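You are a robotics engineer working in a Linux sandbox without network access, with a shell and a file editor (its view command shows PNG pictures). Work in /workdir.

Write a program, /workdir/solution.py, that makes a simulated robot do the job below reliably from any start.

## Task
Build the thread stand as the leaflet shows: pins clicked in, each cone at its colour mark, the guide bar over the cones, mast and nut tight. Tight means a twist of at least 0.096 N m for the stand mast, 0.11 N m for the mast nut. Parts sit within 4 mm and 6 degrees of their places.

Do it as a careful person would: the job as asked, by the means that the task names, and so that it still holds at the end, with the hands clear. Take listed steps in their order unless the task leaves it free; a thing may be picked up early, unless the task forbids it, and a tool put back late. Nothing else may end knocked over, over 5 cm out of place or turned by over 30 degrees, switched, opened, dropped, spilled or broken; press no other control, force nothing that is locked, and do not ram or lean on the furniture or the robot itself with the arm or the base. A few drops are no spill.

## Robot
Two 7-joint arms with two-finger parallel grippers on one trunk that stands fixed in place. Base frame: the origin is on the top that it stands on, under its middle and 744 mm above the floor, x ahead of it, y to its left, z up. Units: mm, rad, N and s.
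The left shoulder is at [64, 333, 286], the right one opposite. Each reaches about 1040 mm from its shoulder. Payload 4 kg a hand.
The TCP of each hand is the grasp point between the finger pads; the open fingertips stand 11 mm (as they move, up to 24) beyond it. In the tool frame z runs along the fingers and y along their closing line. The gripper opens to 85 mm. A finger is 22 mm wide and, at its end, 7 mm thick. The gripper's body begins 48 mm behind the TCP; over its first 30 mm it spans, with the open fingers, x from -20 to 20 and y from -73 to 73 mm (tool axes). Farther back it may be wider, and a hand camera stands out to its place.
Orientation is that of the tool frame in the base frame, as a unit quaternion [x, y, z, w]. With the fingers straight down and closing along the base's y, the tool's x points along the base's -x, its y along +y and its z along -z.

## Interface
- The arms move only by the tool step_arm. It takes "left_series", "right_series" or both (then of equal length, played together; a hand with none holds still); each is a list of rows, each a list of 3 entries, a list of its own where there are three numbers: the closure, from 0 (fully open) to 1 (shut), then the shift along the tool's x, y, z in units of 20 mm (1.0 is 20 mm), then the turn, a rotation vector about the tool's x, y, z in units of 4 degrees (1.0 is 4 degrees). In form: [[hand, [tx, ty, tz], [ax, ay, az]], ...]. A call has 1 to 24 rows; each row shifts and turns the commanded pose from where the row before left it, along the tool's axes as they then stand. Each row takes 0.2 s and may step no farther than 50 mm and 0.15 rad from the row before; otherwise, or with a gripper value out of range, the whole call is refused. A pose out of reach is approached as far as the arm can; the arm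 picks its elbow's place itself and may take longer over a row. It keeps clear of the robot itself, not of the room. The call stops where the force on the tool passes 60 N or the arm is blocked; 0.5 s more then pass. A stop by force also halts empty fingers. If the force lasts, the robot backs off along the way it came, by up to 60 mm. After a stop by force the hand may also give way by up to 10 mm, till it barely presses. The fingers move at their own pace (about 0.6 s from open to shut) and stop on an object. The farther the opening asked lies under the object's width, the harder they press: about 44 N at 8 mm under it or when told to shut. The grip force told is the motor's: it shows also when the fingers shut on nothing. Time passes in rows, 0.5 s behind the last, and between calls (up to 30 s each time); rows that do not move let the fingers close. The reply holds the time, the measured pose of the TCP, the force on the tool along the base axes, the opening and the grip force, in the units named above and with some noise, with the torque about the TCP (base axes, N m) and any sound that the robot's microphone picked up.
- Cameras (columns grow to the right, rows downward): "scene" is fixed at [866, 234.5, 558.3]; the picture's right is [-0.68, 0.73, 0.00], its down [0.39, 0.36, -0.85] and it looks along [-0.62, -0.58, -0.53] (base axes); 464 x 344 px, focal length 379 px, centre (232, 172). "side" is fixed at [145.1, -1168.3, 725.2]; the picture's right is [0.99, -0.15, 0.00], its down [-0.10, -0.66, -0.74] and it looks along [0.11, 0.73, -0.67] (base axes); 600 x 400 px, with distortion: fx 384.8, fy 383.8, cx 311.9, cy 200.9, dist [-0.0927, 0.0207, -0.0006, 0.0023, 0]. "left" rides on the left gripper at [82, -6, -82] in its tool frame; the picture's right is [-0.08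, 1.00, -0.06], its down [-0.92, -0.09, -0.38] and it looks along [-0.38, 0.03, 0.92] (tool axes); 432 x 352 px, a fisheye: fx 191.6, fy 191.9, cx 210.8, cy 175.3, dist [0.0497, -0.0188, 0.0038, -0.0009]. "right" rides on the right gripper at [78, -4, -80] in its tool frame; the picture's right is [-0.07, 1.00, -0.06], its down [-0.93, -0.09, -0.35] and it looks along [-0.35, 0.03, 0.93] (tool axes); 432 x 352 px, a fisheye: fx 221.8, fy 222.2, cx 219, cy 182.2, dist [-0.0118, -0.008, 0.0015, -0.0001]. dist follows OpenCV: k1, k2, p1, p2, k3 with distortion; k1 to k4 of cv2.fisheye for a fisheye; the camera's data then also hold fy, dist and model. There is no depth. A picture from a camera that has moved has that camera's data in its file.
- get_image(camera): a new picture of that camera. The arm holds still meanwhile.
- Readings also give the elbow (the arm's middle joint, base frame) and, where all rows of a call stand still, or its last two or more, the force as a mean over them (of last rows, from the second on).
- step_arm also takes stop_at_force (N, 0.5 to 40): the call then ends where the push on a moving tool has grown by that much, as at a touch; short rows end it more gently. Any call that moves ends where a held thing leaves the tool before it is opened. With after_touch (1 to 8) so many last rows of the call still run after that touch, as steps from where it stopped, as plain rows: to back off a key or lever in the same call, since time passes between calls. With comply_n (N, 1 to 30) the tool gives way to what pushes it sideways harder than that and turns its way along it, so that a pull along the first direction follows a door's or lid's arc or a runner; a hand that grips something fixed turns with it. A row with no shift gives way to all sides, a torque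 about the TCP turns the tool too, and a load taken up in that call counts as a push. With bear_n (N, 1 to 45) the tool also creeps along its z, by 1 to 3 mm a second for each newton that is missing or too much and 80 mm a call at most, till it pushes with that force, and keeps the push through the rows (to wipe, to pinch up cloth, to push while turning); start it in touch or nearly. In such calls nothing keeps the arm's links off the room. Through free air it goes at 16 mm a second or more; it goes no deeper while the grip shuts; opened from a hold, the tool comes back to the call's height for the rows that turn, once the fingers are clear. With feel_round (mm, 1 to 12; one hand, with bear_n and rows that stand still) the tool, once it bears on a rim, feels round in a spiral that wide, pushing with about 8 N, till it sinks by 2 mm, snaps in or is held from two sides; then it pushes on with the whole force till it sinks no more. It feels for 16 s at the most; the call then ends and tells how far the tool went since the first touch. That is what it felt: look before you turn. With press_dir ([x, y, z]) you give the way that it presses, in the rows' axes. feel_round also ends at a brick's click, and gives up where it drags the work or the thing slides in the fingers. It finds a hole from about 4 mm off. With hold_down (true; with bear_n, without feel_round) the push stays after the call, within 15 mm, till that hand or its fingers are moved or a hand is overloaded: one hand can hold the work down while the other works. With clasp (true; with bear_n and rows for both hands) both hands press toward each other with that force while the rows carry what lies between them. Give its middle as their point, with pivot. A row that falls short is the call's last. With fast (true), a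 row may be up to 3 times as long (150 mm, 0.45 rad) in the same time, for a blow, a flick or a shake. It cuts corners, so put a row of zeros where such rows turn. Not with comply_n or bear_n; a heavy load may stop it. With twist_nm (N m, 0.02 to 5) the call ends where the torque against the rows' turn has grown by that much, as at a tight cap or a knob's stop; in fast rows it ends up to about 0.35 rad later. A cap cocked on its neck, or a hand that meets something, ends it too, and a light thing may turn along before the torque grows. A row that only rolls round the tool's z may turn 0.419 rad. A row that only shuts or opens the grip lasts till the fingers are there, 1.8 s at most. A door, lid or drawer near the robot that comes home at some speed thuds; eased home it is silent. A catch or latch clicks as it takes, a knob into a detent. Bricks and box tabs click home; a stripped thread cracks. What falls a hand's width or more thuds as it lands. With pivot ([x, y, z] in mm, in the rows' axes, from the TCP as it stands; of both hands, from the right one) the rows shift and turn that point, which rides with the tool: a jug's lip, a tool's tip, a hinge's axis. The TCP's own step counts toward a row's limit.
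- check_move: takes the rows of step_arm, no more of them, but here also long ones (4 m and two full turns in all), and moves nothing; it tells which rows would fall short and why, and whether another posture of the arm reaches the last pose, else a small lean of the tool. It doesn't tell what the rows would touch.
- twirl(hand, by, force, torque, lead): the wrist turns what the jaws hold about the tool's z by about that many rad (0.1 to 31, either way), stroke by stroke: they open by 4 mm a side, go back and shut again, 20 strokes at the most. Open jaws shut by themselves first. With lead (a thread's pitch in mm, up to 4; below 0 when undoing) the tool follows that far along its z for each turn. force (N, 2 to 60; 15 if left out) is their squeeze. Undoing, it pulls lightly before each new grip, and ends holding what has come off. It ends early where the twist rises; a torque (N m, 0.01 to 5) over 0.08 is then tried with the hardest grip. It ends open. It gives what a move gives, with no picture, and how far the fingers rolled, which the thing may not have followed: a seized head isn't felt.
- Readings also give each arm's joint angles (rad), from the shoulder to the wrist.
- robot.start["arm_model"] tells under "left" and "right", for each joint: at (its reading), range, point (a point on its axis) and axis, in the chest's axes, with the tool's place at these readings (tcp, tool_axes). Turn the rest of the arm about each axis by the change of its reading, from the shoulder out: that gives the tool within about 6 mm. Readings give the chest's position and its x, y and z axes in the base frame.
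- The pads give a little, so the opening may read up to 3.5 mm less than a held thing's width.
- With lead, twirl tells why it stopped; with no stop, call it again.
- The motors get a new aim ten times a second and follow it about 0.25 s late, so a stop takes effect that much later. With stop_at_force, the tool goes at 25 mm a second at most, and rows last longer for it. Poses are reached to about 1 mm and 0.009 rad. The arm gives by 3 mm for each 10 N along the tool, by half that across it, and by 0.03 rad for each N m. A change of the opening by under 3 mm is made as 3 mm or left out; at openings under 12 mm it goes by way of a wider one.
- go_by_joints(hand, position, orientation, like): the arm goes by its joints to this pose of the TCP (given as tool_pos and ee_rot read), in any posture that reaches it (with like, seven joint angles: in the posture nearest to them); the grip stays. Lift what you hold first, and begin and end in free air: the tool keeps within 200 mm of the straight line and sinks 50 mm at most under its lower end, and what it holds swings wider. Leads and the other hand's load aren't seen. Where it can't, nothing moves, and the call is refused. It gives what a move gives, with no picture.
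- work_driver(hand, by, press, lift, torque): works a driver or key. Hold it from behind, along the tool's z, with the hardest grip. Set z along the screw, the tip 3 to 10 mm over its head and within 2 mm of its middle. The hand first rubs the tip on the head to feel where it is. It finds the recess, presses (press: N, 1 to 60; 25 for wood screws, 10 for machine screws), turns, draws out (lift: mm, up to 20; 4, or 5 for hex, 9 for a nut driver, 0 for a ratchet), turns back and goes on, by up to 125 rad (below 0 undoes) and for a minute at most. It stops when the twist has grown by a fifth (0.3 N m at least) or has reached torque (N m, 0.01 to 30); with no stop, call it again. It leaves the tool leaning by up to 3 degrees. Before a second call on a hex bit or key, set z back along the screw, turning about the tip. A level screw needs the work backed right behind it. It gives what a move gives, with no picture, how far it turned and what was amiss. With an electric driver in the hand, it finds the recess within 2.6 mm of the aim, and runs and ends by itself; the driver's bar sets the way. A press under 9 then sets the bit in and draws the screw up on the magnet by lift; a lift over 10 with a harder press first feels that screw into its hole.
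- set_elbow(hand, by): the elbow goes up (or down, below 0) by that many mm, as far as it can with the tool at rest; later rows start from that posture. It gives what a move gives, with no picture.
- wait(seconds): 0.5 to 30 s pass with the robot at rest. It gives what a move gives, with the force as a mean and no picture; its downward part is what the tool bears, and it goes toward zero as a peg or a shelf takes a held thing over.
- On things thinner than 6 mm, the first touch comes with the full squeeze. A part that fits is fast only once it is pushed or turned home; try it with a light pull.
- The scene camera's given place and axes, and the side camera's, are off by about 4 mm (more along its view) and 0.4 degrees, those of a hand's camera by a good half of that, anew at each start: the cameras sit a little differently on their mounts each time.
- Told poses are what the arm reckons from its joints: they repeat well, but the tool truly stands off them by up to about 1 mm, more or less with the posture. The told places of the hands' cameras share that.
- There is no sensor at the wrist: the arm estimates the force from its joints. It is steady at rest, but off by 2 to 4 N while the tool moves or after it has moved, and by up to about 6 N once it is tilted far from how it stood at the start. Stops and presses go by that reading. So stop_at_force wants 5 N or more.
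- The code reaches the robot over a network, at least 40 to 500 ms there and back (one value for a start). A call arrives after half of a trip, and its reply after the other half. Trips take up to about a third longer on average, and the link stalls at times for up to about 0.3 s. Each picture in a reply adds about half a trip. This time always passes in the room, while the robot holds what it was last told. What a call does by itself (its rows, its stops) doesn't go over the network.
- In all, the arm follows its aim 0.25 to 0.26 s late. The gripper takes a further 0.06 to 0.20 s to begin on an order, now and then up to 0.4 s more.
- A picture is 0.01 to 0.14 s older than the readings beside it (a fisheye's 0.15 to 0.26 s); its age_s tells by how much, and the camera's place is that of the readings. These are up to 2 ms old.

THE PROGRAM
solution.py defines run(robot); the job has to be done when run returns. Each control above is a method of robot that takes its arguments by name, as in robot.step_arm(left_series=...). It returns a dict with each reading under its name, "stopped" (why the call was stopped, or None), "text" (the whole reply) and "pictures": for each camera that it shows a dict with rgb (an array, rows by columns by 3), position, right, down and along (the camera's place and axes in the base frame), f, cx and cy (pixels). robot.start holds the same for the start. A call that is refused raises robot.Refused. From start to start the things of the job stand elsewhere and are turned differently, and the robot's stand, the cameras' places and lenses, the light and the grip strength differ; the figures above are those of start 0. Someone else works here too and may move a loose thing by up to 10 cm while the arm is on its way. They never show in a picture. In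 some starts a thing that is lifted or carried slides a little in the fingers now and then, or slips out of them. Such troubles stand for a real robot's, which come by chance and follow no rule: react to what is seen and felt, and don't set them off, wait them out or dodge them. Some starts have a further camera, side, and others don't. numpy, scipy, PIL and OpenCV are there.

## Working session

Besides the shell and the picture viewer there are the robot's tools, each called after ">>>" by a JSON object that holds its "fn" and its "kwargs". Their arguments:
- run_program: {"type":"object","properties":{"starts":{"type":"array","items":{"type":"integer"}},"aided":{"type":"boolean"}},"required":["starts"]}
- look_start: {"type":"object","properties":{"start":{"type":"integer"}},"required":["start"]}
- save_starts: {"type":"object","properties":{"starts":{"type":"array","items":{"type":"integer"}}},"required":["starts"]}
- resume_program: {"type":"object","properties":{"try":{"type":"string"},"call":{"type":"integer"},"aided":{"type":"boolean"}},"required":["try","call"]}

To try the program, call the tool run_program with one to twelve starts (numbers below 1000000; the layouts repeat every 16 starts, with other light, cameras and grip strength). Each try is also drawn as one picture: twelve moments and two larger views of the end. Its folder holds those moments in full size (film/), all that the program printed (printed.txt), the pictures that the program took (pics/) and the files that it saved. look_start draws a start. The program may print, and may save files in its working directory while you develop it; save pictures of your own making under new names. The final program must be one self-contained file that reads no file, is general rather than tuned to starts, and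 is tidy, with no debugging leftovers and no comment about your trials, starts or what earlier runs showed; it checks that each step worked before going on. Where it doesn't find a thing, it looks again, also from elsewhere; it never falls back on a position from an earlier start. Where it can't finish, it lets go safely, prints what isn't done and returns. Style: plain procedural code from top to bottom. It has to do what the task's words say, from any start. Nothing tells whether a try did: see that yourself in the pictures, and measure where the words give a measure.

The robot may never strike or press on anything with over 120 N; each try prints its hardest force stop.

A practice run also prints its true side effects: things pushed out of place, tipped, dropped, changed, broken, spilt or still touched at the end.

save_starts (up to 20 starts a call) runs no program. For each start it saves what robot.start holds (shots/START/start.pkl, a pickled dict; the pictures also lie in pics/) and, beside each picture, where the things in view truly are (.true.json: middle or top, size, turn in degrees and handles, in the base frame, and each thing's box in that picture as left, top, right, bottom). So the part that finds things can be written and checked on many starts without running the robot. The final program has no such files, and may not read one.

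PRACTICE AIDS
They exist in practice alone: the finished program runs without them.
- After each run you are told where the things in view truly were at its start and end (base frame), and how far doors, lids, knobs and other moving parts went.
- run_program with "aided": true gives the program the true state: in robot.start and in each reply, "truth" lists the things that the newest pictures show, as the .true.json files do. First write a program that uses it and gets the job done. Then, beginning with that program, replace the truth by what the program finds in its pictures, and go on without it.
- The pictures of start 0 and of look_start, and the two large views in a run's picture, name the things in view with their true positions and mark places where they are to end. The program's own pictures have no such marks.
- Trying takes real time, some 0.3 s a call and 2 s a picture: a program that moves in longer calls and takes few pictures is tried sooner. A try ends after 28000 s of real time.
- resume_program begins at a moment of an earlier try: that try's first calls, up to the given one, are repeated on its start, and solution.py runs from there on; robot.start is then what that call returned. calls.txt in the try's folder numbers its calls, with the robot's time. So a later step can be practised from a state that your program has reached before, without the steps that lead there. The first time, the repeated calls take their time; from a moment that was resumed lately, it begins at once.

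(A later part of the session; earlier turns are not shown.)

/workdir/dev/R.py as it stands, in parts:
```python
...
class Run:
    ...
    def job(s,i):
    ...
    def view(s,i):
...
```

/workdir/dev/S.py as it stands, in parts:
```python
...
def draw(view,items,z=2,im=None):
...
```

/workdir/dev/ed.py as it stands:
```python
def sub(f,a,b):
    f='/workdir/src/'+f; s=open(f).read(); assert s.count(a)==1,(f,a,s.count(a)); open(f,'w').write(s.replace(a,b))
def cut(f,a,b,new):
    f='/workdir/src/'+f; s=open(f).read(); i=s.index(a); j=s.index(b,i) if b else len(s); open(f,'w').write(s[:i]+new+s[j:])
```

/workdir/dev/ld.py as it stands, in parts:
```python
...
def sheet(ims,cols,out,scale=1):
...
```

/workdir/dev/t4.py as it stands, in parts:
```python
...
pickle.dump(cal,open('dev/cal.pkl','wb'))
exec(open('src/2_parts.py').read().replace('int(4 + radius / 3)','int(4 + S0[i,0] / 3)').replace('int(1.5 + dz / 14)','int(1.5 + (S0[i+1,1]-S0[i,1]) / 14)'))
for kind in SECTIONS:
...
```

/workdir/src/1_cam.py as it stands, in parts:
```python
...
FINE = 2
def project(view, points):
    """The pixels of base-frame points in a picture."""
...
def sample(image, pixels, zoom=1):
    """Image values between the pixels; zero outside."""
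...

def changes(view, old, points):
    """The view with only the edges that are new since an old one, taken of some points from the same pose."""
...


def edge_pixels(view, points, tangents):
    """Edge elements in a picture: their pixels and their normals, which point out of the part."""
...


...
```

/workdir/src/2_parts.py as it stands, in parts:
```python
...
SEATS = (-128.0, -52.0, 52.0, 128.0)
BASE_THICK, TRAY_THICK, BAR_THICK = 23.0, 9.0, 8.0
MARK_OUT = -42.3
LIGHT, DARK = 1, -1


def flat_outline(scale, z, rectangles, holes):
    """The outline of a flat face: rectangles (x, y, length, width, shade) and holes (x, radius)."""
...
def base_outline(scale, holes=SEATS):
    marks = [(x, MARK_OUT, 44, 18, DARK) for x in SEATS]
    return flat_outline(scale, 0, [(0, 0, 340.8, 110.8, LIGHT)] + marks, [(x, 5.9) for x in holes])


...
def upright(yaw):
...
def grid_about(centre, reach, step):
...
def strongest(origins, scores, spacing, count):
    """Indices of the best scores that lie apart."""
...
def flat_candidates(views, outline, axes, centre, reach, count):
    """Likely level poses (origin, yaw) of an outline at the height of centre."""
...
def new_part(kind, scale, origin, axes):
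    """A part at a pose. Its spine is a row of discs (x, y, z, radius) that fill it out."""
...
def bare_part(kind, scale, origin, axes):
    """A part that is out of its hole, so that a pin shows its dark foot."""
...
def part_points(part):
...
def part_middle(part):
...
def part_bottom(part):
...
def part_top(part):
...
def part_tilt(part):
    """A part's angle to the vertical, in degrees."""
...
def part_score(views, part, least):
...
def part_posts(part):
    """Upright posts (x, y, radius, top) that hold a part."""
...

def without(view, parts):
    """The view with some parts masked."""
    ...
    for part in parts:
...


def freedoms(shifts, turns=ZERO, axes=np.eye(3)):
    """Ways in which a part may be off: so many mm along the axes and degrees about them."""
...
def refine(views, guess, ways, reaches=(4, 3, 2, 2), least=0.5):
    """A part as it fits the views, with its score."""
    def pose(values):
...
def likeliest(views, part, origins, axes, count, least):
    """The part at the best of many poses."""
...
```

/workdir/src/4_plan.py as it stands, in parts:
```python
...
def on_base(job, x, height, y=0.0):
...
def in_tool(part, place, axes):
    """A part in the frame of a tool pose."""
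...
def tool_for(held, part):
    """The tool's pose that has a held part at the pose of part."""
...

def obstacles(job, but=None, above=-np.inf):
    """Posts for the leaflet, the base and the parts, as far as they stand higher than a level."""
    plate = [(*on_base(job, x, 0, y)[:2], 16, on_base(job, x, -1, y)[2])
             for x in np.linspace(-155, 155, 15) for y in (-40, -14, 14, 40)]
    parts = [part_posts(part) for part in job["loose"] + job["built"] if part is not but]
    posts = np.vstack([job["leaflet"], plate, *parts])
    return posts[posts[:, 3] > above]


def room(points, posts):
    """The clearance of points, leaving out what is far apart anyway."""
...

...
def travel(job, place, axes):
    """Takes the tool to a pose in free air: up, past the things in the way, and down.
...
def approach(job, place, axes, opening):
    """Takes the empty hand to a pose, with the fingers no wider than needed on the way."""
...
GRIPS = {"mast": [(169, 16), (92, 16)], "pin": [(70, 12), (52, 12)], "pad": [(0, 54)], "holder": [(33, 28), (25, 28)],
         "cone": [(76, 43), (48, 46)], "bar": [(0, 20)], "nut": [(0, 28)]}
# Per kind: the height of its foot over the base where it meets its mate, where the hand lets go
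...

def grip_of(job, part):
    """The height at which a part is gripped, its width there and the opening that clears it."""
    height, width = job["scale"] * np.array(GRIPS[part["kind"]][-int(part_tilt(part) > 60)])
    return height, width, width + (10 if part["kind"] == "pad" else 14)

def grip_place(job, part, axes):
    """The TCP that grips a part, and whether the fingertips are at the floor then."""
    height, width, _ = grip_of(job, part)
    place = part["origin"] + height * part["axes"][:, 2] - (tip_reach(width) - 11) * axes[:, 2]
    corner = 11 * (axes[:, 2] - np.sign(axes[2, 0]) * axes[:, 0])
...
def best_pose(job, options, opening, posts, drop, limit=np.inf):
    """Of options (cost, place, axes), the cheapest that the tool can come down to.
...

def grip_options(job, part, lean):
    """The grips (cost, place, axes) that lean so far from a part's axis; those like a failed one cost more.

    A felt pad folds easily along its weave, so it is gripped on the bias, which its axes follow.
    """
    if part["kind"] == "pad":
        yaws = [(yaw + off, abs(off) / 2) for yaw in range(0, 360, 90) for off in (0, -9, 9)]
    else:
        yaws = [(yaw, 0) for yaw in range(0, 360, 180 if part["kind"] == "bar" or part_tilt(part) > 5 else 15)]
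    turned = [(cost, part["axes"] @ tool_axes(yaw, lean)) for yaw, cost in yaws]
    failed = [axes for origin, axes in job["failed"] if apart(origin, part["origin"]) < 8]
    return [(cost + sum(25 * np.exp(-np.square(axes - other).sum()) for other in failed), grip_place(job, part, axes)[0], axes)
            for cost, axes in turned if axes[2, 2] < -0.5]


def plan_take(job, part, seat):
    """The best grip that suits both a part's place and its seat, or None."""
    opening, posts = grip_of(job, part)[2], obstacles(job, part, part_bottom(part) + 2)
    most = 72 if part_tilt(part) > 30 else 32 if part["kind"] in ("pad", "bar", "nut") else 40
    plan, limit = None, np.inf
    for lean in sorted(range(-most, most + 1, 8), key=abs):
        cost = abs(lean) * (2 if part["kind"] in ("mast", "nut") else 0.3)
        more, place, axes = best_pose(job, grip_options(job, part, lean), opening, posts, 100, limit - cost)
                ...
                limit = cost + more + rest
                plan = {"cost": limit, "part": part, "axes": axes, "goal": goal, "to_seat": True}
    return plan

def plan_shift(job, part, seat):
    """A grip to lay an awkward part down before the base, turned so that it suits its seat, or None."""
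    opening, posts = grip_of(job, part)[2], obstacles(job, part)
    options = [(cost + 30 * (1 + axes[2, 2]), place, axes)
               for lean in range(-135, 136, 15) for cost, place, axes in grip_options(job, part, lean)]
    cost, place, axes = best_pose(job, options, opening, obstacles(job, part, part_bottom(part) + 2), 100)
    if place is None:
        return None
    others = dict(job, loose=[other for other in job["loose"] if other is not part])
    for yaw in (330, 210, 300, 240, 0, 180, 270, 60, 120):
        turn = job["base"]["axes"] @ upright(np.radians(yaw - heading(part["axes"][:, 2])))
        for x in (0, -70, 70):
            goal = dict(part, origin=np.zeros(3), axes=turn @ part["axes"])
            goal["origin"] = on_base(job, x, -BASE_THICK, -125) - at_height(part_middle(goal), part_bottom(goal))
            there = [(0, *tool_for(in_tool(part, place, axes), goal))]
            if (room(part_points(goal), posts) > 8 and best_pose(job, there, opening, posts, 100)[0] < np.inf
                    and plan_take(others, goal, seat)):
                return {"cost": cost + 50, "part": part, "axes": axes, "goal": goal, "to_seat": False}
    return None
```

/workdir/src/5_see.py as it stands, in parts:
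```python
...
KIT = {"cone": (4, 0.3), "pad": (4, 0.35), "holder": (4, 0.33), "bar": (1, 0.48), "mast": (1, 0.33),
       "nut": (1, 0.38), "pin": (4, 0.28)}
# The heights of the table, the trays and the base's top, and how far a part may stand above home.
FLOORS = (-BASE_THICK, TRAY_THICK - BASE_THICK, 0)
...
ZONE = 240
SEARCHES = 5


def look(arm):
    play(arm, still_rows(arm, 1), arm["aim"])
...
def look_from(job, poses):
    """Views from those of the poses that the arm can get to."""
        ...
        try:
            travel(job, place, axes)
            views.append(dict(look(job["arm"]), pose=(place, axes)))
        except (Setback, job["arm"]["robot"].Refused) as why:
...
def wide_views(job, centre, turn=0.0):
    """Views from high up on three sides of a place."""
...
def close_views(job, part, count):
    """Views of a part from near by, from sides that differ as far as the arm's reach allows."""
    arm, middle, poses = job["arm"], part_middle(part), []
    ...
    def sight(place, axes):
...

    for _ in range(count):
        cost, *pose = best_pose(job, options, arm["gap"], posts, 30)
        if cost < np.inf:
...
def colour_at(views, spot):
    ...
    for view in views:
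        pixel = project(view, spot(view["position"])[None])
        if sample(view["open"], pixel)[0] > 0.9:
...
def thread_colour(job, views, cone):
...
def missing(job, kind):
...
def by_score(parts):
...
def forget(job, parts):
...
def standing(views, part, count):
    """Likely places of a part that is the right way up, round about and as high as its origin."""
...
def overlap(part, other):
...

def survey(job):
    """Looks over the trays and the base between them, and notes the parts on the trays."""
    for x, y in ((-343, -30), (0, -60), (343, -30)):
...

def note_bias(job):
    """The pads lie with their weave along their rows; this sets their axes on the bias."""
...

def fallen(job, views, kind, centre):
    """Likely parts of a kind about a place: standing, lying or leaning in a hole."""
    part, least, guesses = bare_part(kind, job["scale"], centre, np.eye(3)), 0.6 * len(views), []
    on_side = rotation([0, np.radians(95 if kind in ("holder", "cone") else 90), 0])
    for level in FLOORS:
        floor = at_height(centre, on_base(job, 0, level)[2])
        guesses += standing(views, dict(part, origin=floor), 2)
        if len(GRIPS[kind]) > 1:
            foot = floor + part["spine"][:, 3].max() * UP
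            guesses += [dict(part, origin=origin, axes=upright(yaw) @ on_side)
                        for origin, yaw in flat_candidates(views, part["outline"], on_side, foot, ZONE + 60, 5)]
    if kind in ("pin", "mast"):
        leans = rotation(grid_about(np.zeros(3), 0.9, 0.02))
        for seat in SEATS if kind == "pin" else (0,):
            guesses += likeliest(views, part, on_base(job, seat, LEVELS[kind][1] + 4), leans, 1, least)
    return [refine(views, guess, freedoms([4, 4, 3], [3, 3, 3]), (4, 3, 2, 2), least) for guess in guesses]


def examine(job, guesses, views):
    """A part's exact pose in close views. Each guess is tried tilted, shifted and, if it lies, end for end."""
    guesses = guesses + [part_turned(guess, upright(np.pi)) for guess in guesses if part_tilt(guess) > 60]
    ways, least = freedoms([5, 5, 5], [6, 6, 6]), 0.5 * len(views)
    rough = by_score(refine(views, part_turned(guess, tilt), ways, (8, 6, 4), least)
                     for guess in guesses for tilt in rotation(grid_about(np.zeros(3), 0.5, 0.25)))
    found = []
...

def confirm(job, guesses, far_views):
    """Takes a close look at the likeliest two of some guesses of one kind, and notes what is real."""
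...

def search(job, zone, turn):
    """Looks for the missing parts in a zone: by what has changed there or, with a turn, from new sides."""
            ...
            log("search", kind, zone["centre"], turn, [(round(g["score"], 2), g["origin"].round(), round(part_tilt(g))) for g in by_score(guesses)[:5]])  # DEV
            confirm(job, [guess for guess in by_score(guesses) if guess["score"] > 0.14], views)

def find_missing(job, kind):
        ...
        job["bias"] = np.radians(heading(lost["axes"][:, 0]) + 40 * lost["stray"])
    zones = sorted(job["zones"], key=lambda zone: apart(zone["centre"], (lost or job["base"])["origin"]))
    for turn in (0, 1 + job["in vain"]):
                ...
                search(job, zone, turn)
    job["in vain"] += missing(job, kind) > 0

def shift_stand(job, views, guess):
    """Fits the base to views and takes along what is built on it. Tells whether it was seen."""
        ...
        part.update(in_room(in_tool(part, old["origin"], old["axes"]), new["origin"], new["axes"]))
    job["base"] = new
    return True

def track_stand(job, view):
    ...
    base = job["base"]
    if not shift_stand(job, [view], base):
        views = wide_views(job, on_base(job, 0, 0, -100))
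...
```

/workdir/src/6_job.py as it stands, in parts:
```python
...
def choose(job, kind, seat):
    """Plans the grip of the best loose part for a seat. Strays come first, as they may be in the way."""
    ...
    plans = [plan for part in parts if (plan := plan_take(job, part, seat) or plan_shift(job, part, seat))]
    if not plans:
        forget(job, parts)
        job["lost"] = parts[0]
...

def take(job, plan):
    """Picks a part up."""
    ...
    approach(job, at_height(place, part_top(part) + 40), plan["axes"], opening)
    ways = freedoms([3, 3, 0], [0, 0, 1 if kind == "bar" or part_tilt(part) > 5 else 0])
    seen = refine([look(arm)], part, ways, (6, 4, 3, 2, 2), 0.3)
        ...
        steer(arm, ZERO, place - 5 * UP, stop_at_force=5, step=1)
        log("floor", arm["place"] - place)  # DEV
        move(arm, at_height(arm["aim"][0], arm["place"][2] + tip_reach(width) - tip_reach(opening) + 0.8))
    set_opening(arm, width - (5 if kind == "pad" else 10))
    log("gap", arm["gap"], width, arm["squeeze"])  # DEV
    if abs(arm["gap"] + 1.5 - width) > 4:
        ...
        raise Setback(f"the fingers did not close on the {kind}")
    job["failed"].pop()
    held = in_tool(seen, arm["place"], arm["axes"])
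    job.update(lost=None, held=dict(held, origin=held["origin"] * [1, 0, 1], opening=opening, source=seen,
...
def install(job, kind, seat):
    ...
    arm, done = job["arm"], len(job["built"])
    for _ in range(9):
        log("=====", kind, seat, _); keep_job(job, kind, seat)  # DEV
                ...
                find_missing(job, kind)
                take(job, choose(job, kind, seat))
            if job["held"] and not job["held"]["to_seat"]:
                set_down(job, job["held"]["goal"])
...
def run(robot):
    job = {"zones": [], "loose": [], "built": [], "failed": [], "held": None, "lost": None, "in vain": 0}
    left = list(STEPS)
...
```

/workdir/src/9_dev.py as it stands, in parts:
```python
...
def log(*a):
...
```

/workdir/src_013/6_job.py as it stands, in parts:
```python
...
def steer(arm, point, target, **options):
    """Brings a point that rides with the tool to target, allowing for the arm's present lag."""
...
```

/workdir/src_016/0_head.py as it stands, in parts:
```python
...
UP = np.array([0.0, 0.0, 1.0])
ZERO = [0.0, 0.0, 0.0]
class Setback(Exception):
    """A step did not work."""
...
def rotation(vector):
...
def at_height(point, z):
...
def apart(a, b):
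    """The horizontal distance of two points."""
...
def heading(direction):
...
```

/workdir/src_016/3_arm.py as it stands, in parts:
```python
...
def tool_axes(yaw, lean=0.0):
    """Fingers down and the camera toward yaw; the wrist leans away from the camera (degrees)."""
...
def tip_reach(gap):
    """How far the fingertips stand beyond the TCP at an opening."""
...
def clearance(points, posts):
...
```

View /workdir/dev/a.png

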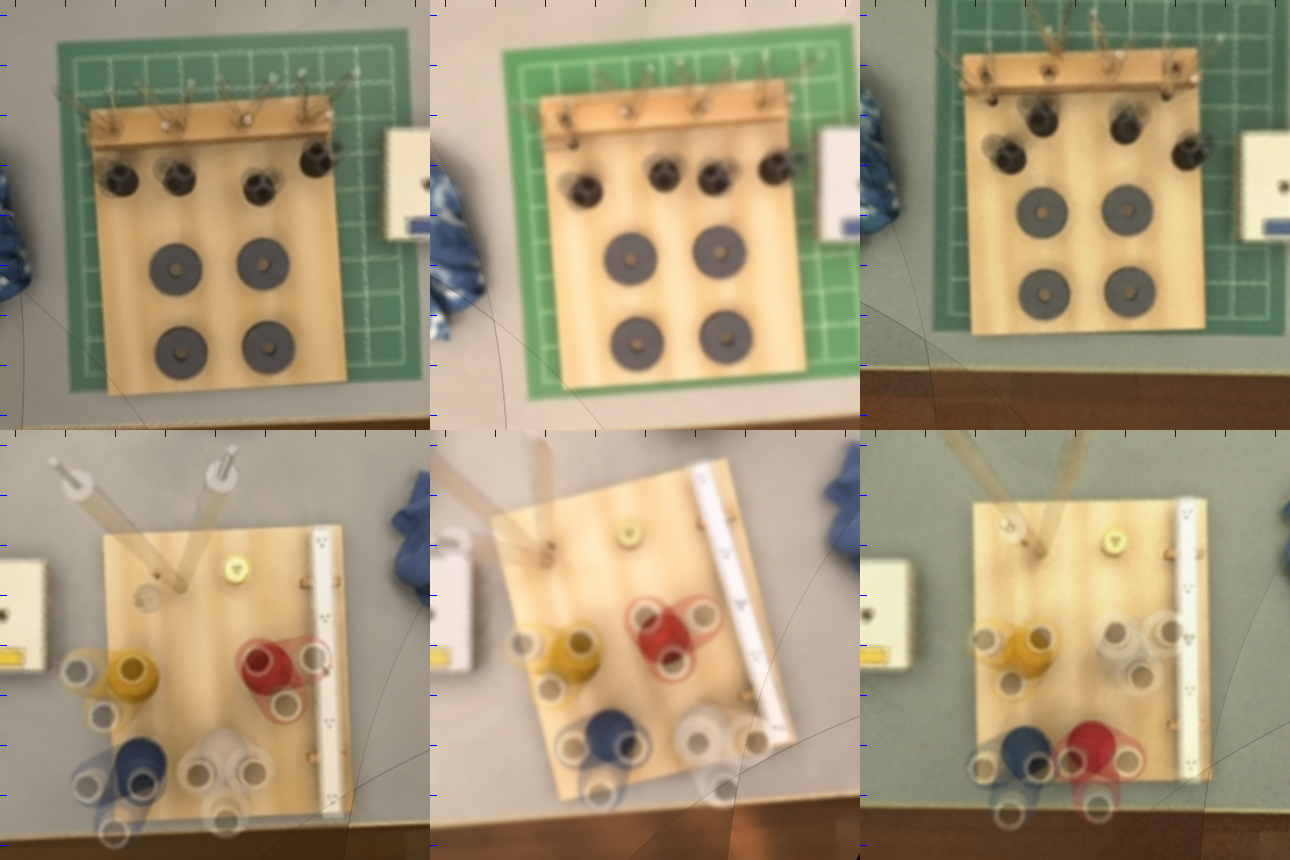

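```bash
cd /workdir/dev && cat > p8.py <<'E'
from R import *
import re
for s in (48,50,51,52,53,56,59):
    r=Run(f'017_start{s}');t=open(r.dir+'/log.txt').read();done=[]
    v=-1
    for l in t.split('\n'):
        if l.startswith('  view'): v=int(l.split()[1])
        if l.startswith('examined pin'):
            p=r.shows[v][-1]
            if any(np.linalg.norm(p['origin']-q)<5 for q in done): continue
            done.append(p['origin']);vs=[r.view(i) for i in (v-2,v-1,v)]
            out=[]
            for z in (7,26):
                c=np.array([sample(w['rgb'],project(w,(p['origin']+z*p['axes'][:,2])[None]))[0] for w in vs]);out.append((2*c.max(1)-c.min(1)).astype(int))
            print(s,v,round(p['score'],2),p['origin'].round(),round(part_tilt(p)),*out,int(np.median(vs[0]['rgb'].max(2)[vs[0]['open']>0])))
E
python p8.py
```

```text
48 27 0.34 [ 208. -329.   17.] 19 [142 280 109] [142 291 311] 167
48 34 0.47 [ 195. -388.    8.] 1 [199 153 179] [211 192 200] 157
48 41 0.53 [ 194. -388.   17.] 2 [196 174 219] [211 190 198] 151
48 52 0.34 [ 202. -334.    6.] 19 [144 245  70] [145 301 266] 158
48 58 0.38 [  92. -605.    5.] 0 [256 163 224] [168 187 146] 144
48 61 0.35 [ 109. -543.   19.] 92 [ 73 120 108] [ 66  95 106] 131
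48 67 0.27 [ 170. -507.   16.] 24 [117 108  94] [275 294 275] 152
48 76 0.27 [ 198. -343.    5.] 35 [166 249  90] [223 287  90] 165
48 79 0.38 [ 191. -213.   16.] 90 [194 161 166] [184 134 155] 160
48 89 0.4 [  84. -666.    5.] 0 [263 147 254] [171 181 184] 142
48 92 0.29 [ 114. -543.   17.] 89 [ 83 105  93] [70 99 75] 154
48 144 0.33 [ 201. -560.   16.] 90 [112 112 140] [104 111 120] 118
50 27 0.34 [ 130. -356.   17.] 90 [ 75  43 106] [69 65 87] 144
51 27 0.31 [ 169. -186.    3.] 90 [171 145 152] [143 116  92] 182
51 45 0.14 [ 258. -151.    7.] 92 [198 244 109] [240 307 256] 166
51 48 0.17 [ 143. -116.    2.] 90 [302 321 287] [274 269 277] 182
51 53 0.38 [ 110. -283.   -2.] 91 [111  78  71] [79 72 63] 172
51 59 0.38 [  99. -688.   19.] 90 [ 38  78 117] [229  53 127] 160
51 65 0.27 [  80. -662.    4.] 5 [180  78 174] [326 116 324] 153
51 68 0.25 [  98. -674.   -7.] 78 [107  67  93] [256 205 216] 146
51 74 0.22 [ 106. -576.    4.] 69 [334 144 218] [276 156 127] 163
51 77 0.29 [ 237. -249.   13.] 34 [109 104 110] [304 297 294] 180
51 84 0.3 [ 234. -246.    2.] 20 [112 109  86] [102 296 274] 171
51 91 0.27 [ 147. -526.   14.] 89 [121 125 124] [122 138 157] 160
51 117 0.31 [ 233. -254.    3.] 23 [82 97 61] [298  94 254] 169
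52 33 0.2 [187. 358.   7.] 15 [163 217  87] [163 252 236] 185
52 36 0.27 [180. 428.  18.] 16 [164 149 177] [164 250 259] 193
52 42 0.23 [ 176. -125.   24.] 90 [315 321 366] [342 344 361] 188
52 45 0.43 [ 167. -123.    7.] 9 [151 236 277] [158 215 247] 158
53 41 0.39 [  99. -644.    7.] 92 [ 63 111  16] [228  94 121] 147
53 52 0.39 [  45. -568.    0.] 1 [ 48 139 222] [100 152 155] 120
56 29 0.42 [269.  11.  12.] 90 [43 79 45] [209 184 113] 154
56 40 0.49 [280. 195.  21.] 0 [ 45 118  42] [185 107 110] 160
59 28 0.28 [ 213. -442.   18.] 22 [153 161  94] [152 274 269] 194
59 31 0.42 [ 109. -796.    6.] 1 [355 172 276] [152 181 133] 166
59 42 0.4 [ 111. -736.    5.] 1 [323 183 266] [171 201 166] 153
59 56 0.31 [ 208. -579.    5.] 90 [147 139 109] [139 126 112] 198
59 66 0.37 [ 186. -558.    6.] 89 [32 65 48] [ 94  50 103] 205
59 72 0.28 [ 165. -560.   17.] 89 [111 115 119] [98 99 55] 166
59 75 0.33 [ 291. -582.    5.] 89 [118 138 150] [109  99 124] 178
59 87 0.33 [ 298. -582.    5.] 90 [134 134 139] [146 121 121] 217
59 93 0.32 [ 233. -579.    6.] 89 [ 99 121 139] [105 125 132] 192
59 106 0.31 [ 152. -559.   20.] 101 [123 182 132] [123 113  96] 188
59 112 0.36 [ 175. -561.   19.] 90 [126 198 128] [ 83 122  40] 190
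```

```bash
cd /workdir && cp -r src src_017 && cd dev && python - <<'E'
from ed import *
# --- pictures
cut('1_cam.py','def changes(','def edge_pixels','''def blackness(view):
    """How black each pixel is, from 0 to 1."""
    bright, dull = view["rgb"].max(2), view["rgb"].min(2)
    return np.clip(2.5 - 4 * (2 * bright - dull) / np.median(bright[view["open"] > 0]), 0, 1) * view["open"]


def changes(view, old, points):
    """The view with only what is new since an old one, taken of some points from the same pose."""
    shift = cv2.estimateAffine2D(project(old, points), project(view, points))[0]
    now, then = (cv2.GaussianBlur(np.sqrt(item["rgb"] + 10), None, 0.8) for item in (view, old))
    then = cv2.warpAffine(then, shift, now.shape[1::-1], borderMode=cv2.BORDER_REPLICATE)
    then *= np.median((now / then)[view["open"] > 0], 0)
    lighter, darker = (now - cv2.dilate(then, None)).max(2), (cv2.erode(then, None) - now).max(2)
    new = cv2.dilate(np.clip(np.maximum(lighter, darker) / 0.4 - 1, 0, 1), np.ones((7, 7)))
    return dict(view, new=new, edges=view["edges"] * cv2.resize(new, None, fx=FINE, fy=FINE)[..., None],
                blackened=cv2.GaussianBlur(blackness(view) * np.clip(darker - 0.4, 0, 1), None, 1.5))


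''')
sub('1_cam.py','// 4000','// 1500')
# --- parts
sub('2_parts.py','''BASE_THICK, TRAY_THICK, BAR_THICK = 23.0, 9.0, 8.0
''','''BASE_THICK, TRAY_THICK, BAR_THICK = 23.0, 9.0, 8.0
BASE, TRAY, RACK = (340.8, 110.8), (249, 297), (249, 31)
RACK_PLACE = (0, 133, 15)
''')
sub('2_parts.py','(0, 0, 340.8, 110.8, LIGHT)','(0, 0, *BASE, LIGHT)')
sub('2_parts.py','def without(','''def slab_posts(slab, scale, size, middle=ZERO):
    """Posts that fill out a level slab: closely along its edges, loosely inside."""
    lines = [np.linspace(12 - side / 2, side / 2 - 12, int(side / 13)) for side in size]
    spots = [(x, y, -1) for i, x in enumerate(lines[0]) for j, y in enumerate(lines[1])
             if abs(x) == lines[0][-1] or abs(y) == lines[1][-1] or i % 2 == j % 2 == 0]
    return np.insert(slab["origin"] + scale * np.add(spots, middle) @ slab["axes"].T, 2, 12 * scale, 1)


def without(''')
# --- plans
cut('4_plan.py','def obstacles(','def room(','''def obstacles(job, but=None, above=-np.inf):
    """Posts for the leaflet, the trays, the base and the parts, as far as they stand higher than a level."""
    posts = np.vstack([job["leaflet"], slab_posts(job["base"], job["scale"], BASE),
                       *(posts for zone in job["zones"] for posts in zone["posts"]),
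                       *(part_posts(part) for part in job["loose"] + job["built"] if part is not but)])
    return posts[posts[:, 3] > above]


''')
sub('4_plan.py','"cone": [(76, 43), (48, 46)]','"cone": [(76, 43), (48, 50)]')
cut('4_plan.py','def grip_options(','def plan_take(','''def grip_options(job, part, lean):
    """The grips (cost, place, axes) that lean so far from a part's axis; those tried here before cost more.

    A felt pad folds easily along its weave, so it is gripped on the bias, which its axes follow.
    A rod that lies may be gripped anywhere along it.
    """
    if part["kind"] == "pad":
        yaws = [(yaw, ((yaw + 45) % 90 - 45) ** 2 / 18) for yaw in range(0, 360, 9)]
    else:
        yaws = [(yaw, 0) for yaw in range(0, 360, 180 if part["kind"] == "bar" or part_tilt(part) > 5 else 15)]
    shifts = (0, 16, -16, 28, -36) if part["kind"] in ("pin", "mast") and part_tilt(part) > 60 else (0,)
    tried = [axes for origin, axes in job["tried"] if apart(origin, part["origin"]) < 8]
    options = []
    for yaw, cost in yaws:
        axes = part["axes"] @ tool_axes(yaw, lean)
        cost += sum(15 * np.exp(-np.square(axes - other).sum()) + 10 * (axes[:, 1] @ other[:, 1]) ** 8 for other in tried)
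        options += [(cost + abs(shift) / 2, grip_place(job, part, axes, shift)[0], axes)
                    for shift in shifts if axes[2, 2] < -0.5]
    return options


''')
sub('4_plan.py','def grip_place(job, part, axes):\n    """The TCP that grips a part, and','def grip_place(job, part, axes, shift=0):\n    """The TCP that grips a part, so much nearer to its top, and')
sub('4_plan.py','part["origin"] + height * part["axes"][:, 2] - (tip','part["origin"] + (height + shift) * part["axes"][:, 2] - (tip')
sub('4_plan.py','''plan = {"cost": limit, "part": part, "axes": axes, "goal": goal, "to_seat": True}''','''plan = {"cost": limit, "part": part, "pose": (place, axes), "opening": opening, "goal": goal, "to_seat": True}''')
cut('4_plan.py','def plan_shift(',None,'''def plan_shift(job, part, seat):
    """A grip, if need be a tight one, to lay an awkward part before the base as it suits its seat, or None."""
    opening, posts = grip_of(job, part)[1] + 6, obstacles(job, part)
    options = [(cost + 30 * (1 + axes[2, 2]), place, axes)
               for lean in range(-135, 136, 15) for cost, place, axes in grip_options(job, part, lean)]
    cost, place, axes = best_pose(job, options, opening, obstacles(job, part, part_bottom(part) + 2) - TIGHT, 100)
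    if place is None:
        return None
    others = dict(job, loose=[other for other in job["loose"] if other is not part])
    for yaw in (330, 210, 300, 240, 0, 180, 270, 60, 120):
        turn = job["base"]["axes"] @ upright(np.radians(yaw - heading(part["axes"][:, 2])))
        for x in (0, -70, 70, -120, 120):
            goal = dict(part, origin=np.zeros(3), axes=turn @ part["axes"])
            goal["origin"] = on_base(job, x, -BASE_THICK, -125) - at_height(part_middle(goal), part_bottom(goal))
            there = [(0, *tool_for(in_tool(part, place, axes), goal))]
            if (room(part_points(goal), posts) > 8 and best_pose(job, there, opening, posts, 100)[0] < np.inf
                    and plan_take(others, goal, seat)):
                return {"cost": cost + 50, "part": part, "pose": (place, axes), "opening": opening, "goal": goal,
                        "to_seat": False}
    return None


def plan_clearing(job, part, seat):
    """A grip that takes a hemmed-in part's nearest neighbour out of the way, or None."""
    gaps = [(clearance(part_points(part), part_posts(other) + [0, 0, 0, 999]) - other["spine"][-1, 2] / 2, other)
            for other in job["loose"] if other is not part and other["kind"] != "bar"]
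    plans = (plan_shift(job, other, seat) for gap, other in sorted(gaps, key=lambda item: item[0]) if gap < 18)
    return next(filter(None, plans), None)


def plan_drag(job, part):
    """A pose with the shut fingers on a hemmed-in part, and their way that makes room round it, or None.

    A part that lies slides along its axis; across it, it rolls half as far as the fingers go.
    """
    posts, points = obstacles(job, part, part_bottom(part) + 2), part_points(part)
    axes, lies = upright(np.radians(heading(part["axes"][:, 2]))), part_tilt(part) > 60
    waist = points[np.abs((points - part["origin"]) @ part["axes"][:, 2] - grip_of(job, part)[0]) < 20]
    shifts = [shift for shift in grid_about(np.zeros(3), 96, 6) if not lies or abs(shift[1]) < 7]
    rated = [(min(room(waist + axes @ shift, posts + [0, 0, 0, 99]), 20) - np.linalg.norm(shift) / 15, shift)
             for shift in shifts if (part_middle(part) + axes @ shift - on_base(job, 0, 0, -150)) @ job["base"]["axes"][:, 1] > 0]
    touch = at_height(part_middle(part), part_top(part) + tip_reach(0))
    options = [(abs(side), touch + side * axes[:, 1], axes @ tool_axes(yaw))
               for yaw in range(0, 360, 90 if lies else 30) for side in (0, -3, 3)]
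    for _, shift in sorted(rated, key=lambda item: -item[0]):
        way, stages = axes @ (shift * [1, 1 + lies, 0]), np.linspace(0, 1, 9)
        if shift.any() and min(room(points + axes @ shift * stage, posts) for stage in stages) > min(room(points, posts), 1) - 2:
            passed = np.vstack([posts - TIGHT - [*way[:2] * stage, 0, 0] for stage in stages[::2]])
            _, place, turned = best_pose(job, options, 0, passed, 60)
            if place is not None:
                return {"cost": 0, "part": part, "pose": (place, turned), "way": way}
    return None
''')
sub('4_plan.py','''

def grip_of(''','''# What is taken off the posts where the fingers have to go close.
TIGHT = np.array([0, 0, 3.5, 2])


def grip_of(''')
# --- seeing
sub('5_see.py','''            travel(job, place, axes)
            views''','''            approach(job, place, axes, job["arm"]["opening"] if job["held"] else LOOKING)
            views''')
sub('5_see.py','''SEARCHES = 5
''','''SEARCHES = 5
# The opening that keeps the fingers out of the camera's way.
LOOKING = 70
''')
sub('5_see.py','best_pose(job, options, arm["gap"], posts, 30)','best_pose(job, options, LOOKING, posts, 30)')
sub('5_see.py','''    for _ in range(count):
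        cost, *pose''','''    options = [(cost + 30 * (sight(*pose) @ part["axes"][:, 2]) ** 16, *pose) for cost, *pose in options]
    for _ in range(count):
        cost, *pose''')
sub('5_see.py','"""Views of a part from near by, from sides','"""Slanting views of a part from near by, from sides')
sub('5_see.py','"pin": (4, 0.28)','"pin": (4, 0.3)')
cut('5_see.py','def survey(','def note_bias(','''def note_tray(job, zone, views):
    """Notes the posts of a zone's tray, and those of its rack if pins stand there."""
    outline = flat_outline(job["scale"], 0, [(0, 0, *TRAY, 0)], [])
    tray = by_score(refine(views, {"outline": outline, "origin": origin, "axes": upright(yaw)}, freedoms([4, 4, 0], UP))
                    for origin, yaw in flat_candidates(views, outline, np.eye(3), zone["centre"], 100, 6))[0]
    if tray["axes"][:, 1] @ job["base"]["axes"][:, 1] < 0:
        tray["axes"] = tray["axes"] @ upright(np.pi)
    rack = slab_posts(tray, job["scale"], RACK, RACK_PLACE)
    has_rack = len(zone["posts"]) > 1 or any(room(part["origin"][None], rack) < 0 for part in job["loose"] if part["kind"] == "pin")
    log("tray", tray["score"], (tray["origin"] - job["base"]["origin"]) @ job["base"]["axes"], has_rack)  # DEV
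    zone["posts"] = [slab_posts(tray, job["scale"], TRAY), rack][:1 + has_rack] if tray["score"] > 0.3 else []


def survey(job, x, y):
    """Looks over a zone, keeps its pictures and, if it is a tray's, notes the parts that are plain to see."""
    centre = on_base(job, x, FLOORS[1], y)
    views = wide_views(job, centre)
    zone = {"centre": centre, "views": [dict(view, edges=None, slopes=None) for view in views], "posts": []}
    job["zones"].append(zone)
    if not views or not x:
        return
    for kind, (count, least) in KIT.items():
        found = by_score(standing(views, new_part(kind, job["scale"], centre, np.eye(3)), count + 4))
        log("detect", kind, np.array([part["score"] for part in found[:count + 2]]))  # DEV
        for part in found:
            if missing(job, kind) and part["score"] > least and not any(overlap(part, other) for other in job["loose"]):
                job["loose"].append(dict(part, colour=thread_colour(job, views, part), stray=False))
    note_tray(job, zone, views)
    log("loose", [(part["kind"], part["origin"]) for part in job["loose"]])  # DEV


''')
cut('5_see.py','def fallen(','def examine(','''def fallen(job, views, kind, centre):
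    """Likely parts of a kind, standing or lying, in views of what has changed about a place.

    A pin is traced from its black foot, as its shaft looks like any straight edge.
    """
    part, least, guesses = bare_part(kind, job["scale"], centre, np.eye(3)), 0.6 * len(views), []
    on_side = rotation([0, np.radians(90 if kind == "mast" else 95), 0])
    floors = [at_height(centre, on_base(job, 0, level)[2]) for level in FLOORS]
    for floor in floors:
        guesses += standing(views, dict(part, origin=floor), 2)
        if kind in ("mast", "holder", "cone"):
            foot = floor + part["spine"][:, 3].max() * UP
            guesses += [dict(part, origin=origin, axes=upright(yaw) @ on_side)
                        for origin, yaw in flat_candidates(views, part["outline"], on_side, foot, ZONE + 60, 5)]
    if kind == "pin":
        spots = np.vstack([grid_about(floors[0] + z * UP, ZONE + 40, 3.0) for z in range(6, 42, 7)])
        black = sum(sample(view["blackened"] * view["open"], project(view, spots)) for view in views)
        axes = rotation(grid_about(np.zeros(3), 2.2, 0.04))
        for i in strongest(spots, black, 15, 4):
            guesses += likeliest(views, part, spots[i] - 7 * axes[:, :, 2], axes, 1, least)
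    return [refine(views, guess, freedoms([4, 4, 3], [3, 3, 3]), (4, 3, 2, 2), least) for guess in guesses]


''')
cut('5_see.py','def confirm(','def search(','''def is_real(views, part):
    """Whether a part fits close views well; a pin that is not upright also has to show its black foot."""
    foot = part["origin"] + np.array([[4], [7], [10]]) * part["axes"][:, 2]
    black = np.mean([sample(blackness(view), project(view, foot)).max() for view in views])
    log("black", black)  # DEV
    return part["score"] > KIT[part["kind"]][1] and (part["kind"] != "pin" or part_tilt(part) < 12 or black > 0.45)


def confirm(job, guesses, far_views):
    """Takes a close look at the likeliest two of some guesses of one kind, and notes what is real."""
    for _ in range(2):
        if not guesses or not missing(job, guesses[0]["kind"]):
            return
        here = [apart(part_middle(guess), part_middle(guesses[0])) < 30 for guess in guesses]
        views = [without(view, job["loose"] + job["built"]) for view in (close_views(job, guesses[0], 3) + far_views)[:4]]
        part = examine(job, [guess for guess, near in zip(guesses, here) if near][:2], views)
        if is_real(views, part):
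            job["loose"].append(dict(part, colour=thread_colour(job, views, part), stray=True))
        guesses = [guess for guess, near in zip(guesses, here) if not near]


def review(job, zone):
    """Looks over a zone as at first, and forgets the parts that have gone. Gives what has changed."""
    olds = sorted(zone["views"], key=lambda old: apart(old["pose"][0], job["arm"]["place"]))
    pairs = [(view, old) for old in olds for view in look_from(job, [old["pose"]])]
    views = [view for view, _ in pairs]
    if views and zone["posts"]:
        note_tray(job, zone, views)
        forget(job, [part for part in job["loose"] if not part["stray"] and apart(part["origin"], zone["centre"]) < ZONE
                     and part_score(views, part, 0.6 * len(views)) < 0.4 * part["score"]])
    return views, [changes(view, old, grid_about(zone["centre"], 160, 40)) for view, old in pairs]


''')
sub('5_see.py','if guess["score"] > 0.14], views)','if guess["score"] > 0.09], views)')
cut('5_see.py','    zones = sorted(job["zones"]','    job["in vain"] +=','''    near = lost or next((part for part in job["loose"] if part["kind"] == kind), job["base"])
    for turn in (0, 1 + job["in vain"]):
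        for zone in sorted(job["zones"], key=lambda zone: apart(zone["centre"], near["origin"])):
            if missing(job, kind) and job["in vain"] < SEARCHES:
                search(job, zone, turn)
''')
sub('5_see.py','''    job["base"] = new
''','''    job["base"] = dict(new, seen_from_above=len(views) > 1)
''')
sub('5_see.py','if not shift_stand(job, [view], base):','if not shift_stand(job, [view], base) and not base.get("seen_from_above"):')
# --- job
sub('6_job.py','''    if not plans:
        forget''','''    plans = plans or [plan for part in parts if (plan := plan_clearing(job, part, seat) or plan_drag(job, part))]
    if not plans:
        forget''')
cut('6_job.py','def take(','    ways = freedoms([3, 3, 0]','''def drag(job, plan):
    """Draws a part along under the shut fingers."""
    arm, (place, axes) = job["arm"], plan["pose"]
    log("drag", plan["part"]["kind"], place, plan["way"])  # DEV
    approach(job, place + 30 * UP, axes, 0)
    forget(job, [plan["part"]])
    job["lost"] = dict(plan["part"], stray=False)
    steer(arm, ZERO, place + 3 * UP, stop_at_force=8)
    if steer(arm, ZERO, place - 12 * UP, stop_at_force=5, step=1):
        move(arm, arm["aim"][0] + plan["way"], step=4, bear_n=6)
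    log("dragged", arm["place"] - place)  # DEV
    move(arm, arm["place"] + 50 * UP)


def take(job, plan):
    """Picks a part up."""
    arm, part, kind, (place, axes) = job["arm"], plan["part"], plan["part"]["kind"], plan["pose"]
    width, opening, at_floor = grip_of(job, part)[1], plan["opening"], grip_place(job, part, axes)[1]
    log("plan", kind, plan["cost"], "lean", np.degrees(np.arcsin(axes[:, 0] @ part["axes"][:, 2])), "tilt", part_tilt(part), plan["to_seat"], plan["goal"]["origin"] - job["base"]["origin"])  # DEV
    job["tried"].append((part["origin"], axes))
    approach(job, at_height(place, part_top(part) + 40), axes, opening)
''')
sub('6_job.py','''        log("floor", arm["place"] - place)  # DEV
''','''        log("floor", arm["place"] - place)  # DEV
        if arm["place"][2] > place[2] + 3:
            raise Setback(f"the fingers met something beside the {kind}")
''')
sub('6_job.py','''    job["failed"].pop()
''','')
sub('6_job.py','''                take(job, choose(job, kind, seat))
''','''                plan = choose(job, kind, seat)
                if "way" in plan:
                    drag(job, plan)
                    continue
                take(job, plan)
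''')
sub('6_job.py','for _ in range(9):','for _ in range(14):')
sub('6_job.py','"failed": []','"tried": []')
sub('6_job.py','''        survey(job)
''','''        for x, y in ((343, -30), (0, -60), (-343, -30)):
            survey(job, x, y)
''')
E
grep -h "^detect" ../runs/017_start*/log.txt | python -c "
import sys,re,numpy as np
d={}
N=dict(cone=4,pad=4,holder=4,bar=1,mast=1,nut=1,pin=4)
for l in sys.stdin:
    k=l.split()[1];d.setdefault(k,[]).append([float(x) for x in re.findall(r'[\d.]+',l)])
for k,v in d.items(): print(k,sorted(x[N[k]-1] for x in v),sorted(x[N[k]] for x in v)[-4:])
"
```

```text
cone [0.49, 0.5, 0.51, 0.52, 0.53, 0.53, 0.53, 0.54, 0.54, 0.54, 0.56, 0.62] [0.21, 0.22, 0.23, 0.23]
pad [0.59, 0.61, 0.62, 0.62, 0.63, 0.64, 0.65, 0.66, 0.66, 0.66, 0.67, 0.67] [0.45, 0.47, 0.49, 0.49]
holder [0.6, 0.6, 0.6, 0.61, 0.63, 0.65, 0.65, 0.66, 0.67, 0.7, 0.7, 0.75] [0.19, 0.2, 0.21, 0.21]
bar [0.67, 0.67, 0.71, 0.74, 0.74, 0.75, 0.75, 0.76, 0.76, 0.77, 0.79, 0.82] [0.76, 0.77, 0.79, 0.82]
mast [0.47, 0.47, 0.49, 0.5, 0.53, 0.56, 0.56, 0.59, 0.59, 0.6, 0.63, 0.63] [0.25, 0.28, 0.31, 0.32]
nut [0.51, 0.54, 0.56, 0.56, 0.57, 0.58, 0.59, 0.6, 0.63, 0.64, 0.64, 0.73] [0.33, 0.34, 0.4, 0.42]
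pin [0.25, 0.26, 0.27, 0.29, 0.3, 0.3, 0.33, 0.33, 0.36, 0.36, 0.36, 0.4] [0.27, 0.28, 0.32, 0.34]
```

```bash
cd /workdir/dev && python - <<'E'
from ed import *
sub('5_see.py','part["score"] > least and not any','part["score"] > least + 0.05 and not any')
E
cat > T.py <<'E'
from R import *
import S,time
S.log=lambda *a:print('   ',*[round(float(x),2) if isinstance(x,(float,np.floating)) else x for x in a]); S.show=lambda *a:0
def J(name,i,zones=((-343,9),(343,15))):
    r=Run(name.replace('/','_start'));j=r.job(i);j.update(tried=[]);j.setdefault('bias',0)
    if 'posts' not in j['zones'][0]:
        j0=r.job(18);j['zones']=[]
        for x,k in zones:
            z={'centre':on_base(j0,x,FLOORS[1],-30),'posts':[]};note_tray(j0,z,[r.view(k+n) for n in range(3)]);j['zones'].append(z)
    return r,j
def changed(r,j,idx):
    olds=[r.view(k) for k in range(9,18)];out=[]
    for i in idx:
        v=r.view(i);k=int(np.argmin([np.linalg.norm(o['position']-v['position']) for o in olds]))
        c=r.vs[i][1]['zones'][k//3]['centre'];out.append(without(changes(v,olds[k],grid_about(c,160,40)),j['loose']+j['built']))
    return out,c
def D(v,ps): return draw(v,[(p['outline'],p['origin'],p['axes']) for p in ps])
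E
cat > p9.py <<'E'
from T import *
ims=[]
for name,idx in (('53',(30,31,32)),('53',(47,48,49)),('56',(24,25,26)),('56',(35,36,37)),('59',(51,52,53)),('59',(61,62,63)),('48',(22,23,24)),('51',(22,23,24)),('51',(60,61,62))):
    r,j=J('017/'+name,idx[-1]+1,());vs,c=changed(r,j,idx);t=time.time()
    g=by_score(fallen(j,vs,'pin',c));print(name,idx[0],round(time.time()-t,1),[(round(p['score'],2),*p['origin'].astype(int),round(part_tilt(p))) for p in g[:4]])
for s in range(48,60): J(f'017/{s}',18)
r,j=J('017/53',39)
for i in (39,40,22,16):
    v=r.view(i);im=D(v,[])
    for p in obstacles(dict(j,loose=[],built=[]))[7:]:
        a=np.arange(12)*np.pi/6;q=project(v,np.c_[p[0]+p[2]*np.cos(a),p[1]+p[2]*np.sin(a),a*0+p[3]+1])
        cv2.polylines(im,[((q+.5)*2).astype(np.int32)],True,(255,0,255),1)
    ims.append(im)
sheet(ims,2,'a.png',.7)
E
python p9.py | sed 's/  */ /g' | paste -sd' ' | sed 's/\] 5/]\n5/g;s/\] 4/]\n4/g'
```

```text
53 30 2.8 [(0.4, 99, -644, 4, 85), (0.25, 98, -639, 0, 2), (0.24, 98, -639, -9, 1), (0.24, 126, -557, 5, 20)]
53 47 2.8 [(0.17, 53, -631, 15, 1), (0.15, 52, -630, 1, 1), (0.1, 37, -691, 1, 2), (0.08, 18, -536, 14, 0)]
56 24 2.7 [(0.43, 269, 10, 17, 96), (0.33, 265, 12, 3, 96), (0.26, 263, 8, 31, 92), (0.19, 256, 35, 20, 2)]
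56 35 2.8 [(0.34, 280, 194, 21, 0), (0.28, 283, 198, 17, 4), (0.24, 282, 195, 9, 2), (0.24, 280, 193, 4, 1)]
59 51 2.8 [(0.2, 200, -560, 24, 25), (0.19, 190, -562, 18, 98), (0.17, 183, -566, 5, 92), (0.16, 259, -561, 2, 37)]
59 61 2.7 [(0.32, 185, -559, 12, 84), (0.27, 110, -733, 7, 2), (0.25, 183, -567, 24, 95), (0.23, 113, -671, 21, 2)]
48 22 2.7 [(0.19, 96, -182, 33, 47), (0.19, 86, -171, 19, 49), (0.12, 204, -367, -3, 1), (0.12, 211, -374, 18, 1)]
51 22 2.9 [(0.24, 199, -416, 6, 17), (0.19, 195, -414, -6, 17), (0.13, 124, -369, 22, 34), (0.13, 205, -419, 28, 17)]
51 60 3.0 [(0.29, 81, -664, -6, 2), (0.24, 82, -664, 17, 2), (0.22, 82, -663, 4, 1), (0.19, 88, -602, 4, 3)]  tray 0.63 [-326.35 -58.89 -13.44] True  tray 0.42 [342.71 -72.43 -13.44] False  tray 0.67 [-308.43 -48.89 -13.72] True  tray 0.25 [331.31 -50.02 -13.72] False  tray 0.68 [-326.23 -51.52 -13.48] True  tray 0.64 [333.31 -19.14 -13.48] False  tray 0.62 [-335.3 -46.8 -13.25] True  tray 0.62 [302.88 -5.91 -13.25] False  tray 0.55 [-328.67 -56.79 -13.09] False  tray 0.25 [302.9 -56.97 -13.09] False  tray 0.67 [-312.89 -15.67 -13.76] True  tray 0.63 [355.44 -43.98 -13.76] False  tray 0.62 [-312.8 -5.07 -13.12] True  tray 0.64 [338.12 -23.05 -13.12] False  tray 0.65 [-302.68 -67.62 -13.48] True  tray 0.35 [302.78 -29.25 -13.48] False  tray 0.62 [-309.36 -30.36 -13.72] True  tray 0.34 [304.23 -29.91 -13.72] False  tray 0.71 [-288.19 -80.74 -13.04] True  tray 0.28 [396.09 -56.37 -13.04] False  tray 0.63 [-300.74 -4.32 -13. ] True  tray 0.69 [357.67 -21.07 -13. ] False  tray 0.6 [-310.43 -39.97 -13.54] True  tray 0.58 [353.9 -18.95 -13.54] False  tray 0.67 [-312.89 -15.67 -13.76] True  tray 0.63 [355.44 -43.98 -13.76] False
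```

View /workdir/dev/a.png

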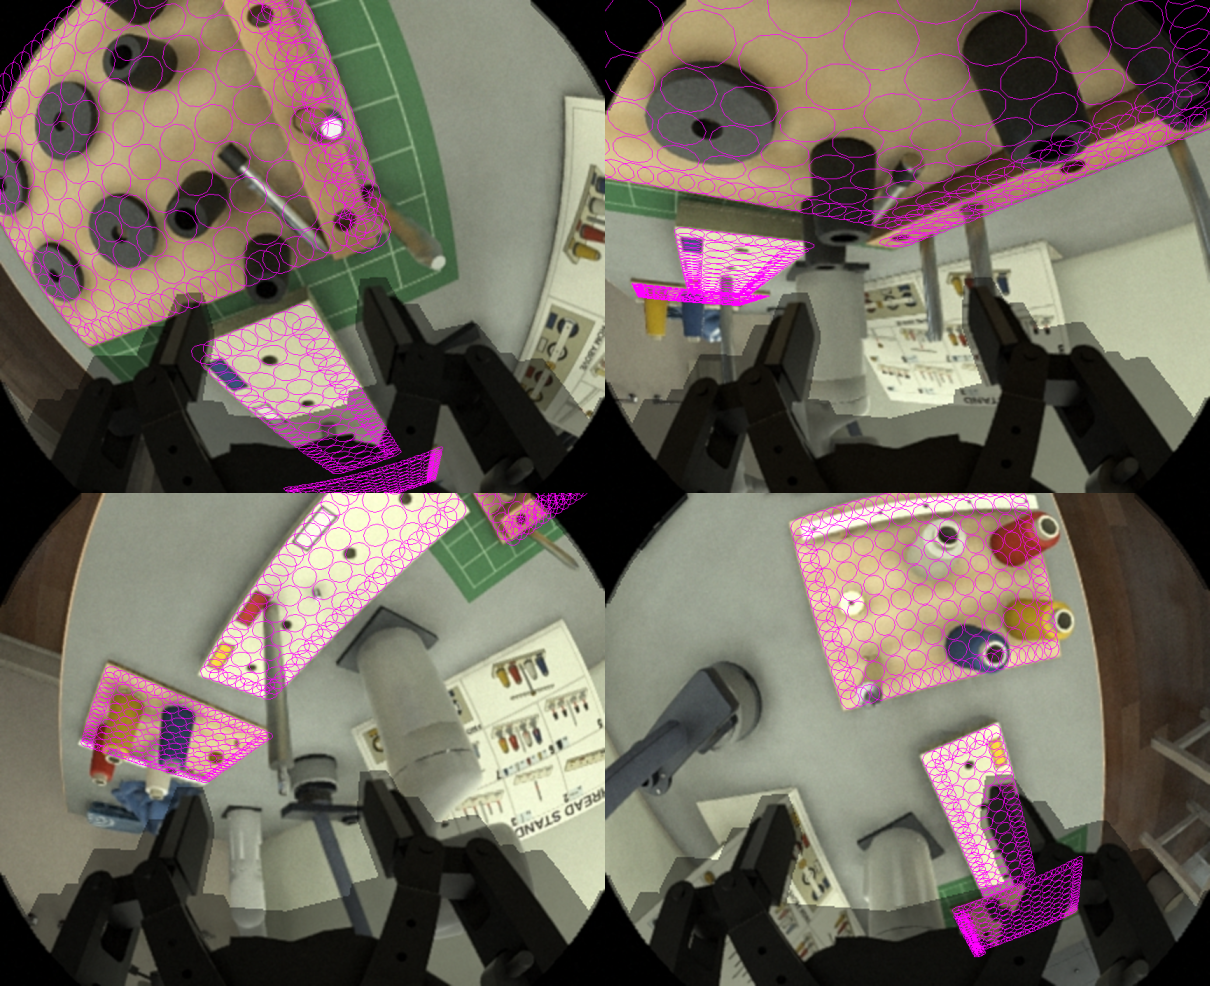

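```bash
cd /workdir/dev && python - <<'E'
from ed import *
sub('5_see.py','''    outline = flat_outline(job["scale"], 0, [(0, 0, *TRAY, 0)], [])
''','''    views, outline = [without(view, job["loose"]) for view in views], flat_outline(job["scale"], 0, [(0, 0, *TRAY, 0)], [])
''')
E
cat > p9.py <<'E'
from T import *
ims=[]
for s in range(48,60):
    r,j=J(f'017/{s}',18)
    for i,z in zip((10,16),j['zones']):
      if i==16 and s in(48,49,52,55,57) or s==52:
        v=r.view(i);im=D(v,[])
        for P in z['posts']:
            for q in project(v,P[:,[0,1,3]]): cv2.circle(im,tuple(((q+.5)*2).astype(int)),1,(255,0,255),-1)
        ims.append(im)
sheet(ims,3,'a.png',.5)
E
python p9.py | sed 's/  */ /g' | paste - -
```

```text
 tray 0.7 [-326.29 -58.93 -13.44] True	 tray 0.51 [342.7 -72.41 -13.44] False
 tray 0.75 [-308.44 -48.92 -13.72] True	 tray 0.28 [299.4 -52.38 -13.72] False
 tray 0.73 [-326.24 -51.55 -13.48] True	 tray 0.74 [333.35 -19.17 -13.48] False
 tray 0.67 [-335.3 -47.05 -13.25] True	 tray 0.73 [302.87 -5.79 -13.25] False
 tray 0.71 [-330.2 -17.26 -13.09] True	 tray 0.31 [303.83 -56.97 -13.09] False
 tray 0.75 [-312.9 -15.71 -13.76] True	 tray 0.74 [355.43 -43.94 -13.76] False
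 tray 0.71 [-312.78 -5.11 -13.12] True	 tray 0.77 [338.13 -22.99 -13.12] False
 tray 0.69 [-302.68 -67.64 -13.48] True	 tray 0.47 [323.77 -3.83 -13.48] False
 tray 0.7 [-309.34 -30.41 -13.72] True	 tray 0.7 [317.18 -28.06 -13.72] False
 tray 0.76 [-288.19 -80.75 -13.04] True	 tray 0.32 [396.36 -56.38 -13.04] False
 tray 0.72 [-300.74 -4.32 -13. ] True	 tray 0.79 [357.65 -21.11 -13. ] False
 tray 0.68 [-310.46 -40.04 -13.54] True	 tray 0.75 [353.9 -18.94 -13.54] False
```

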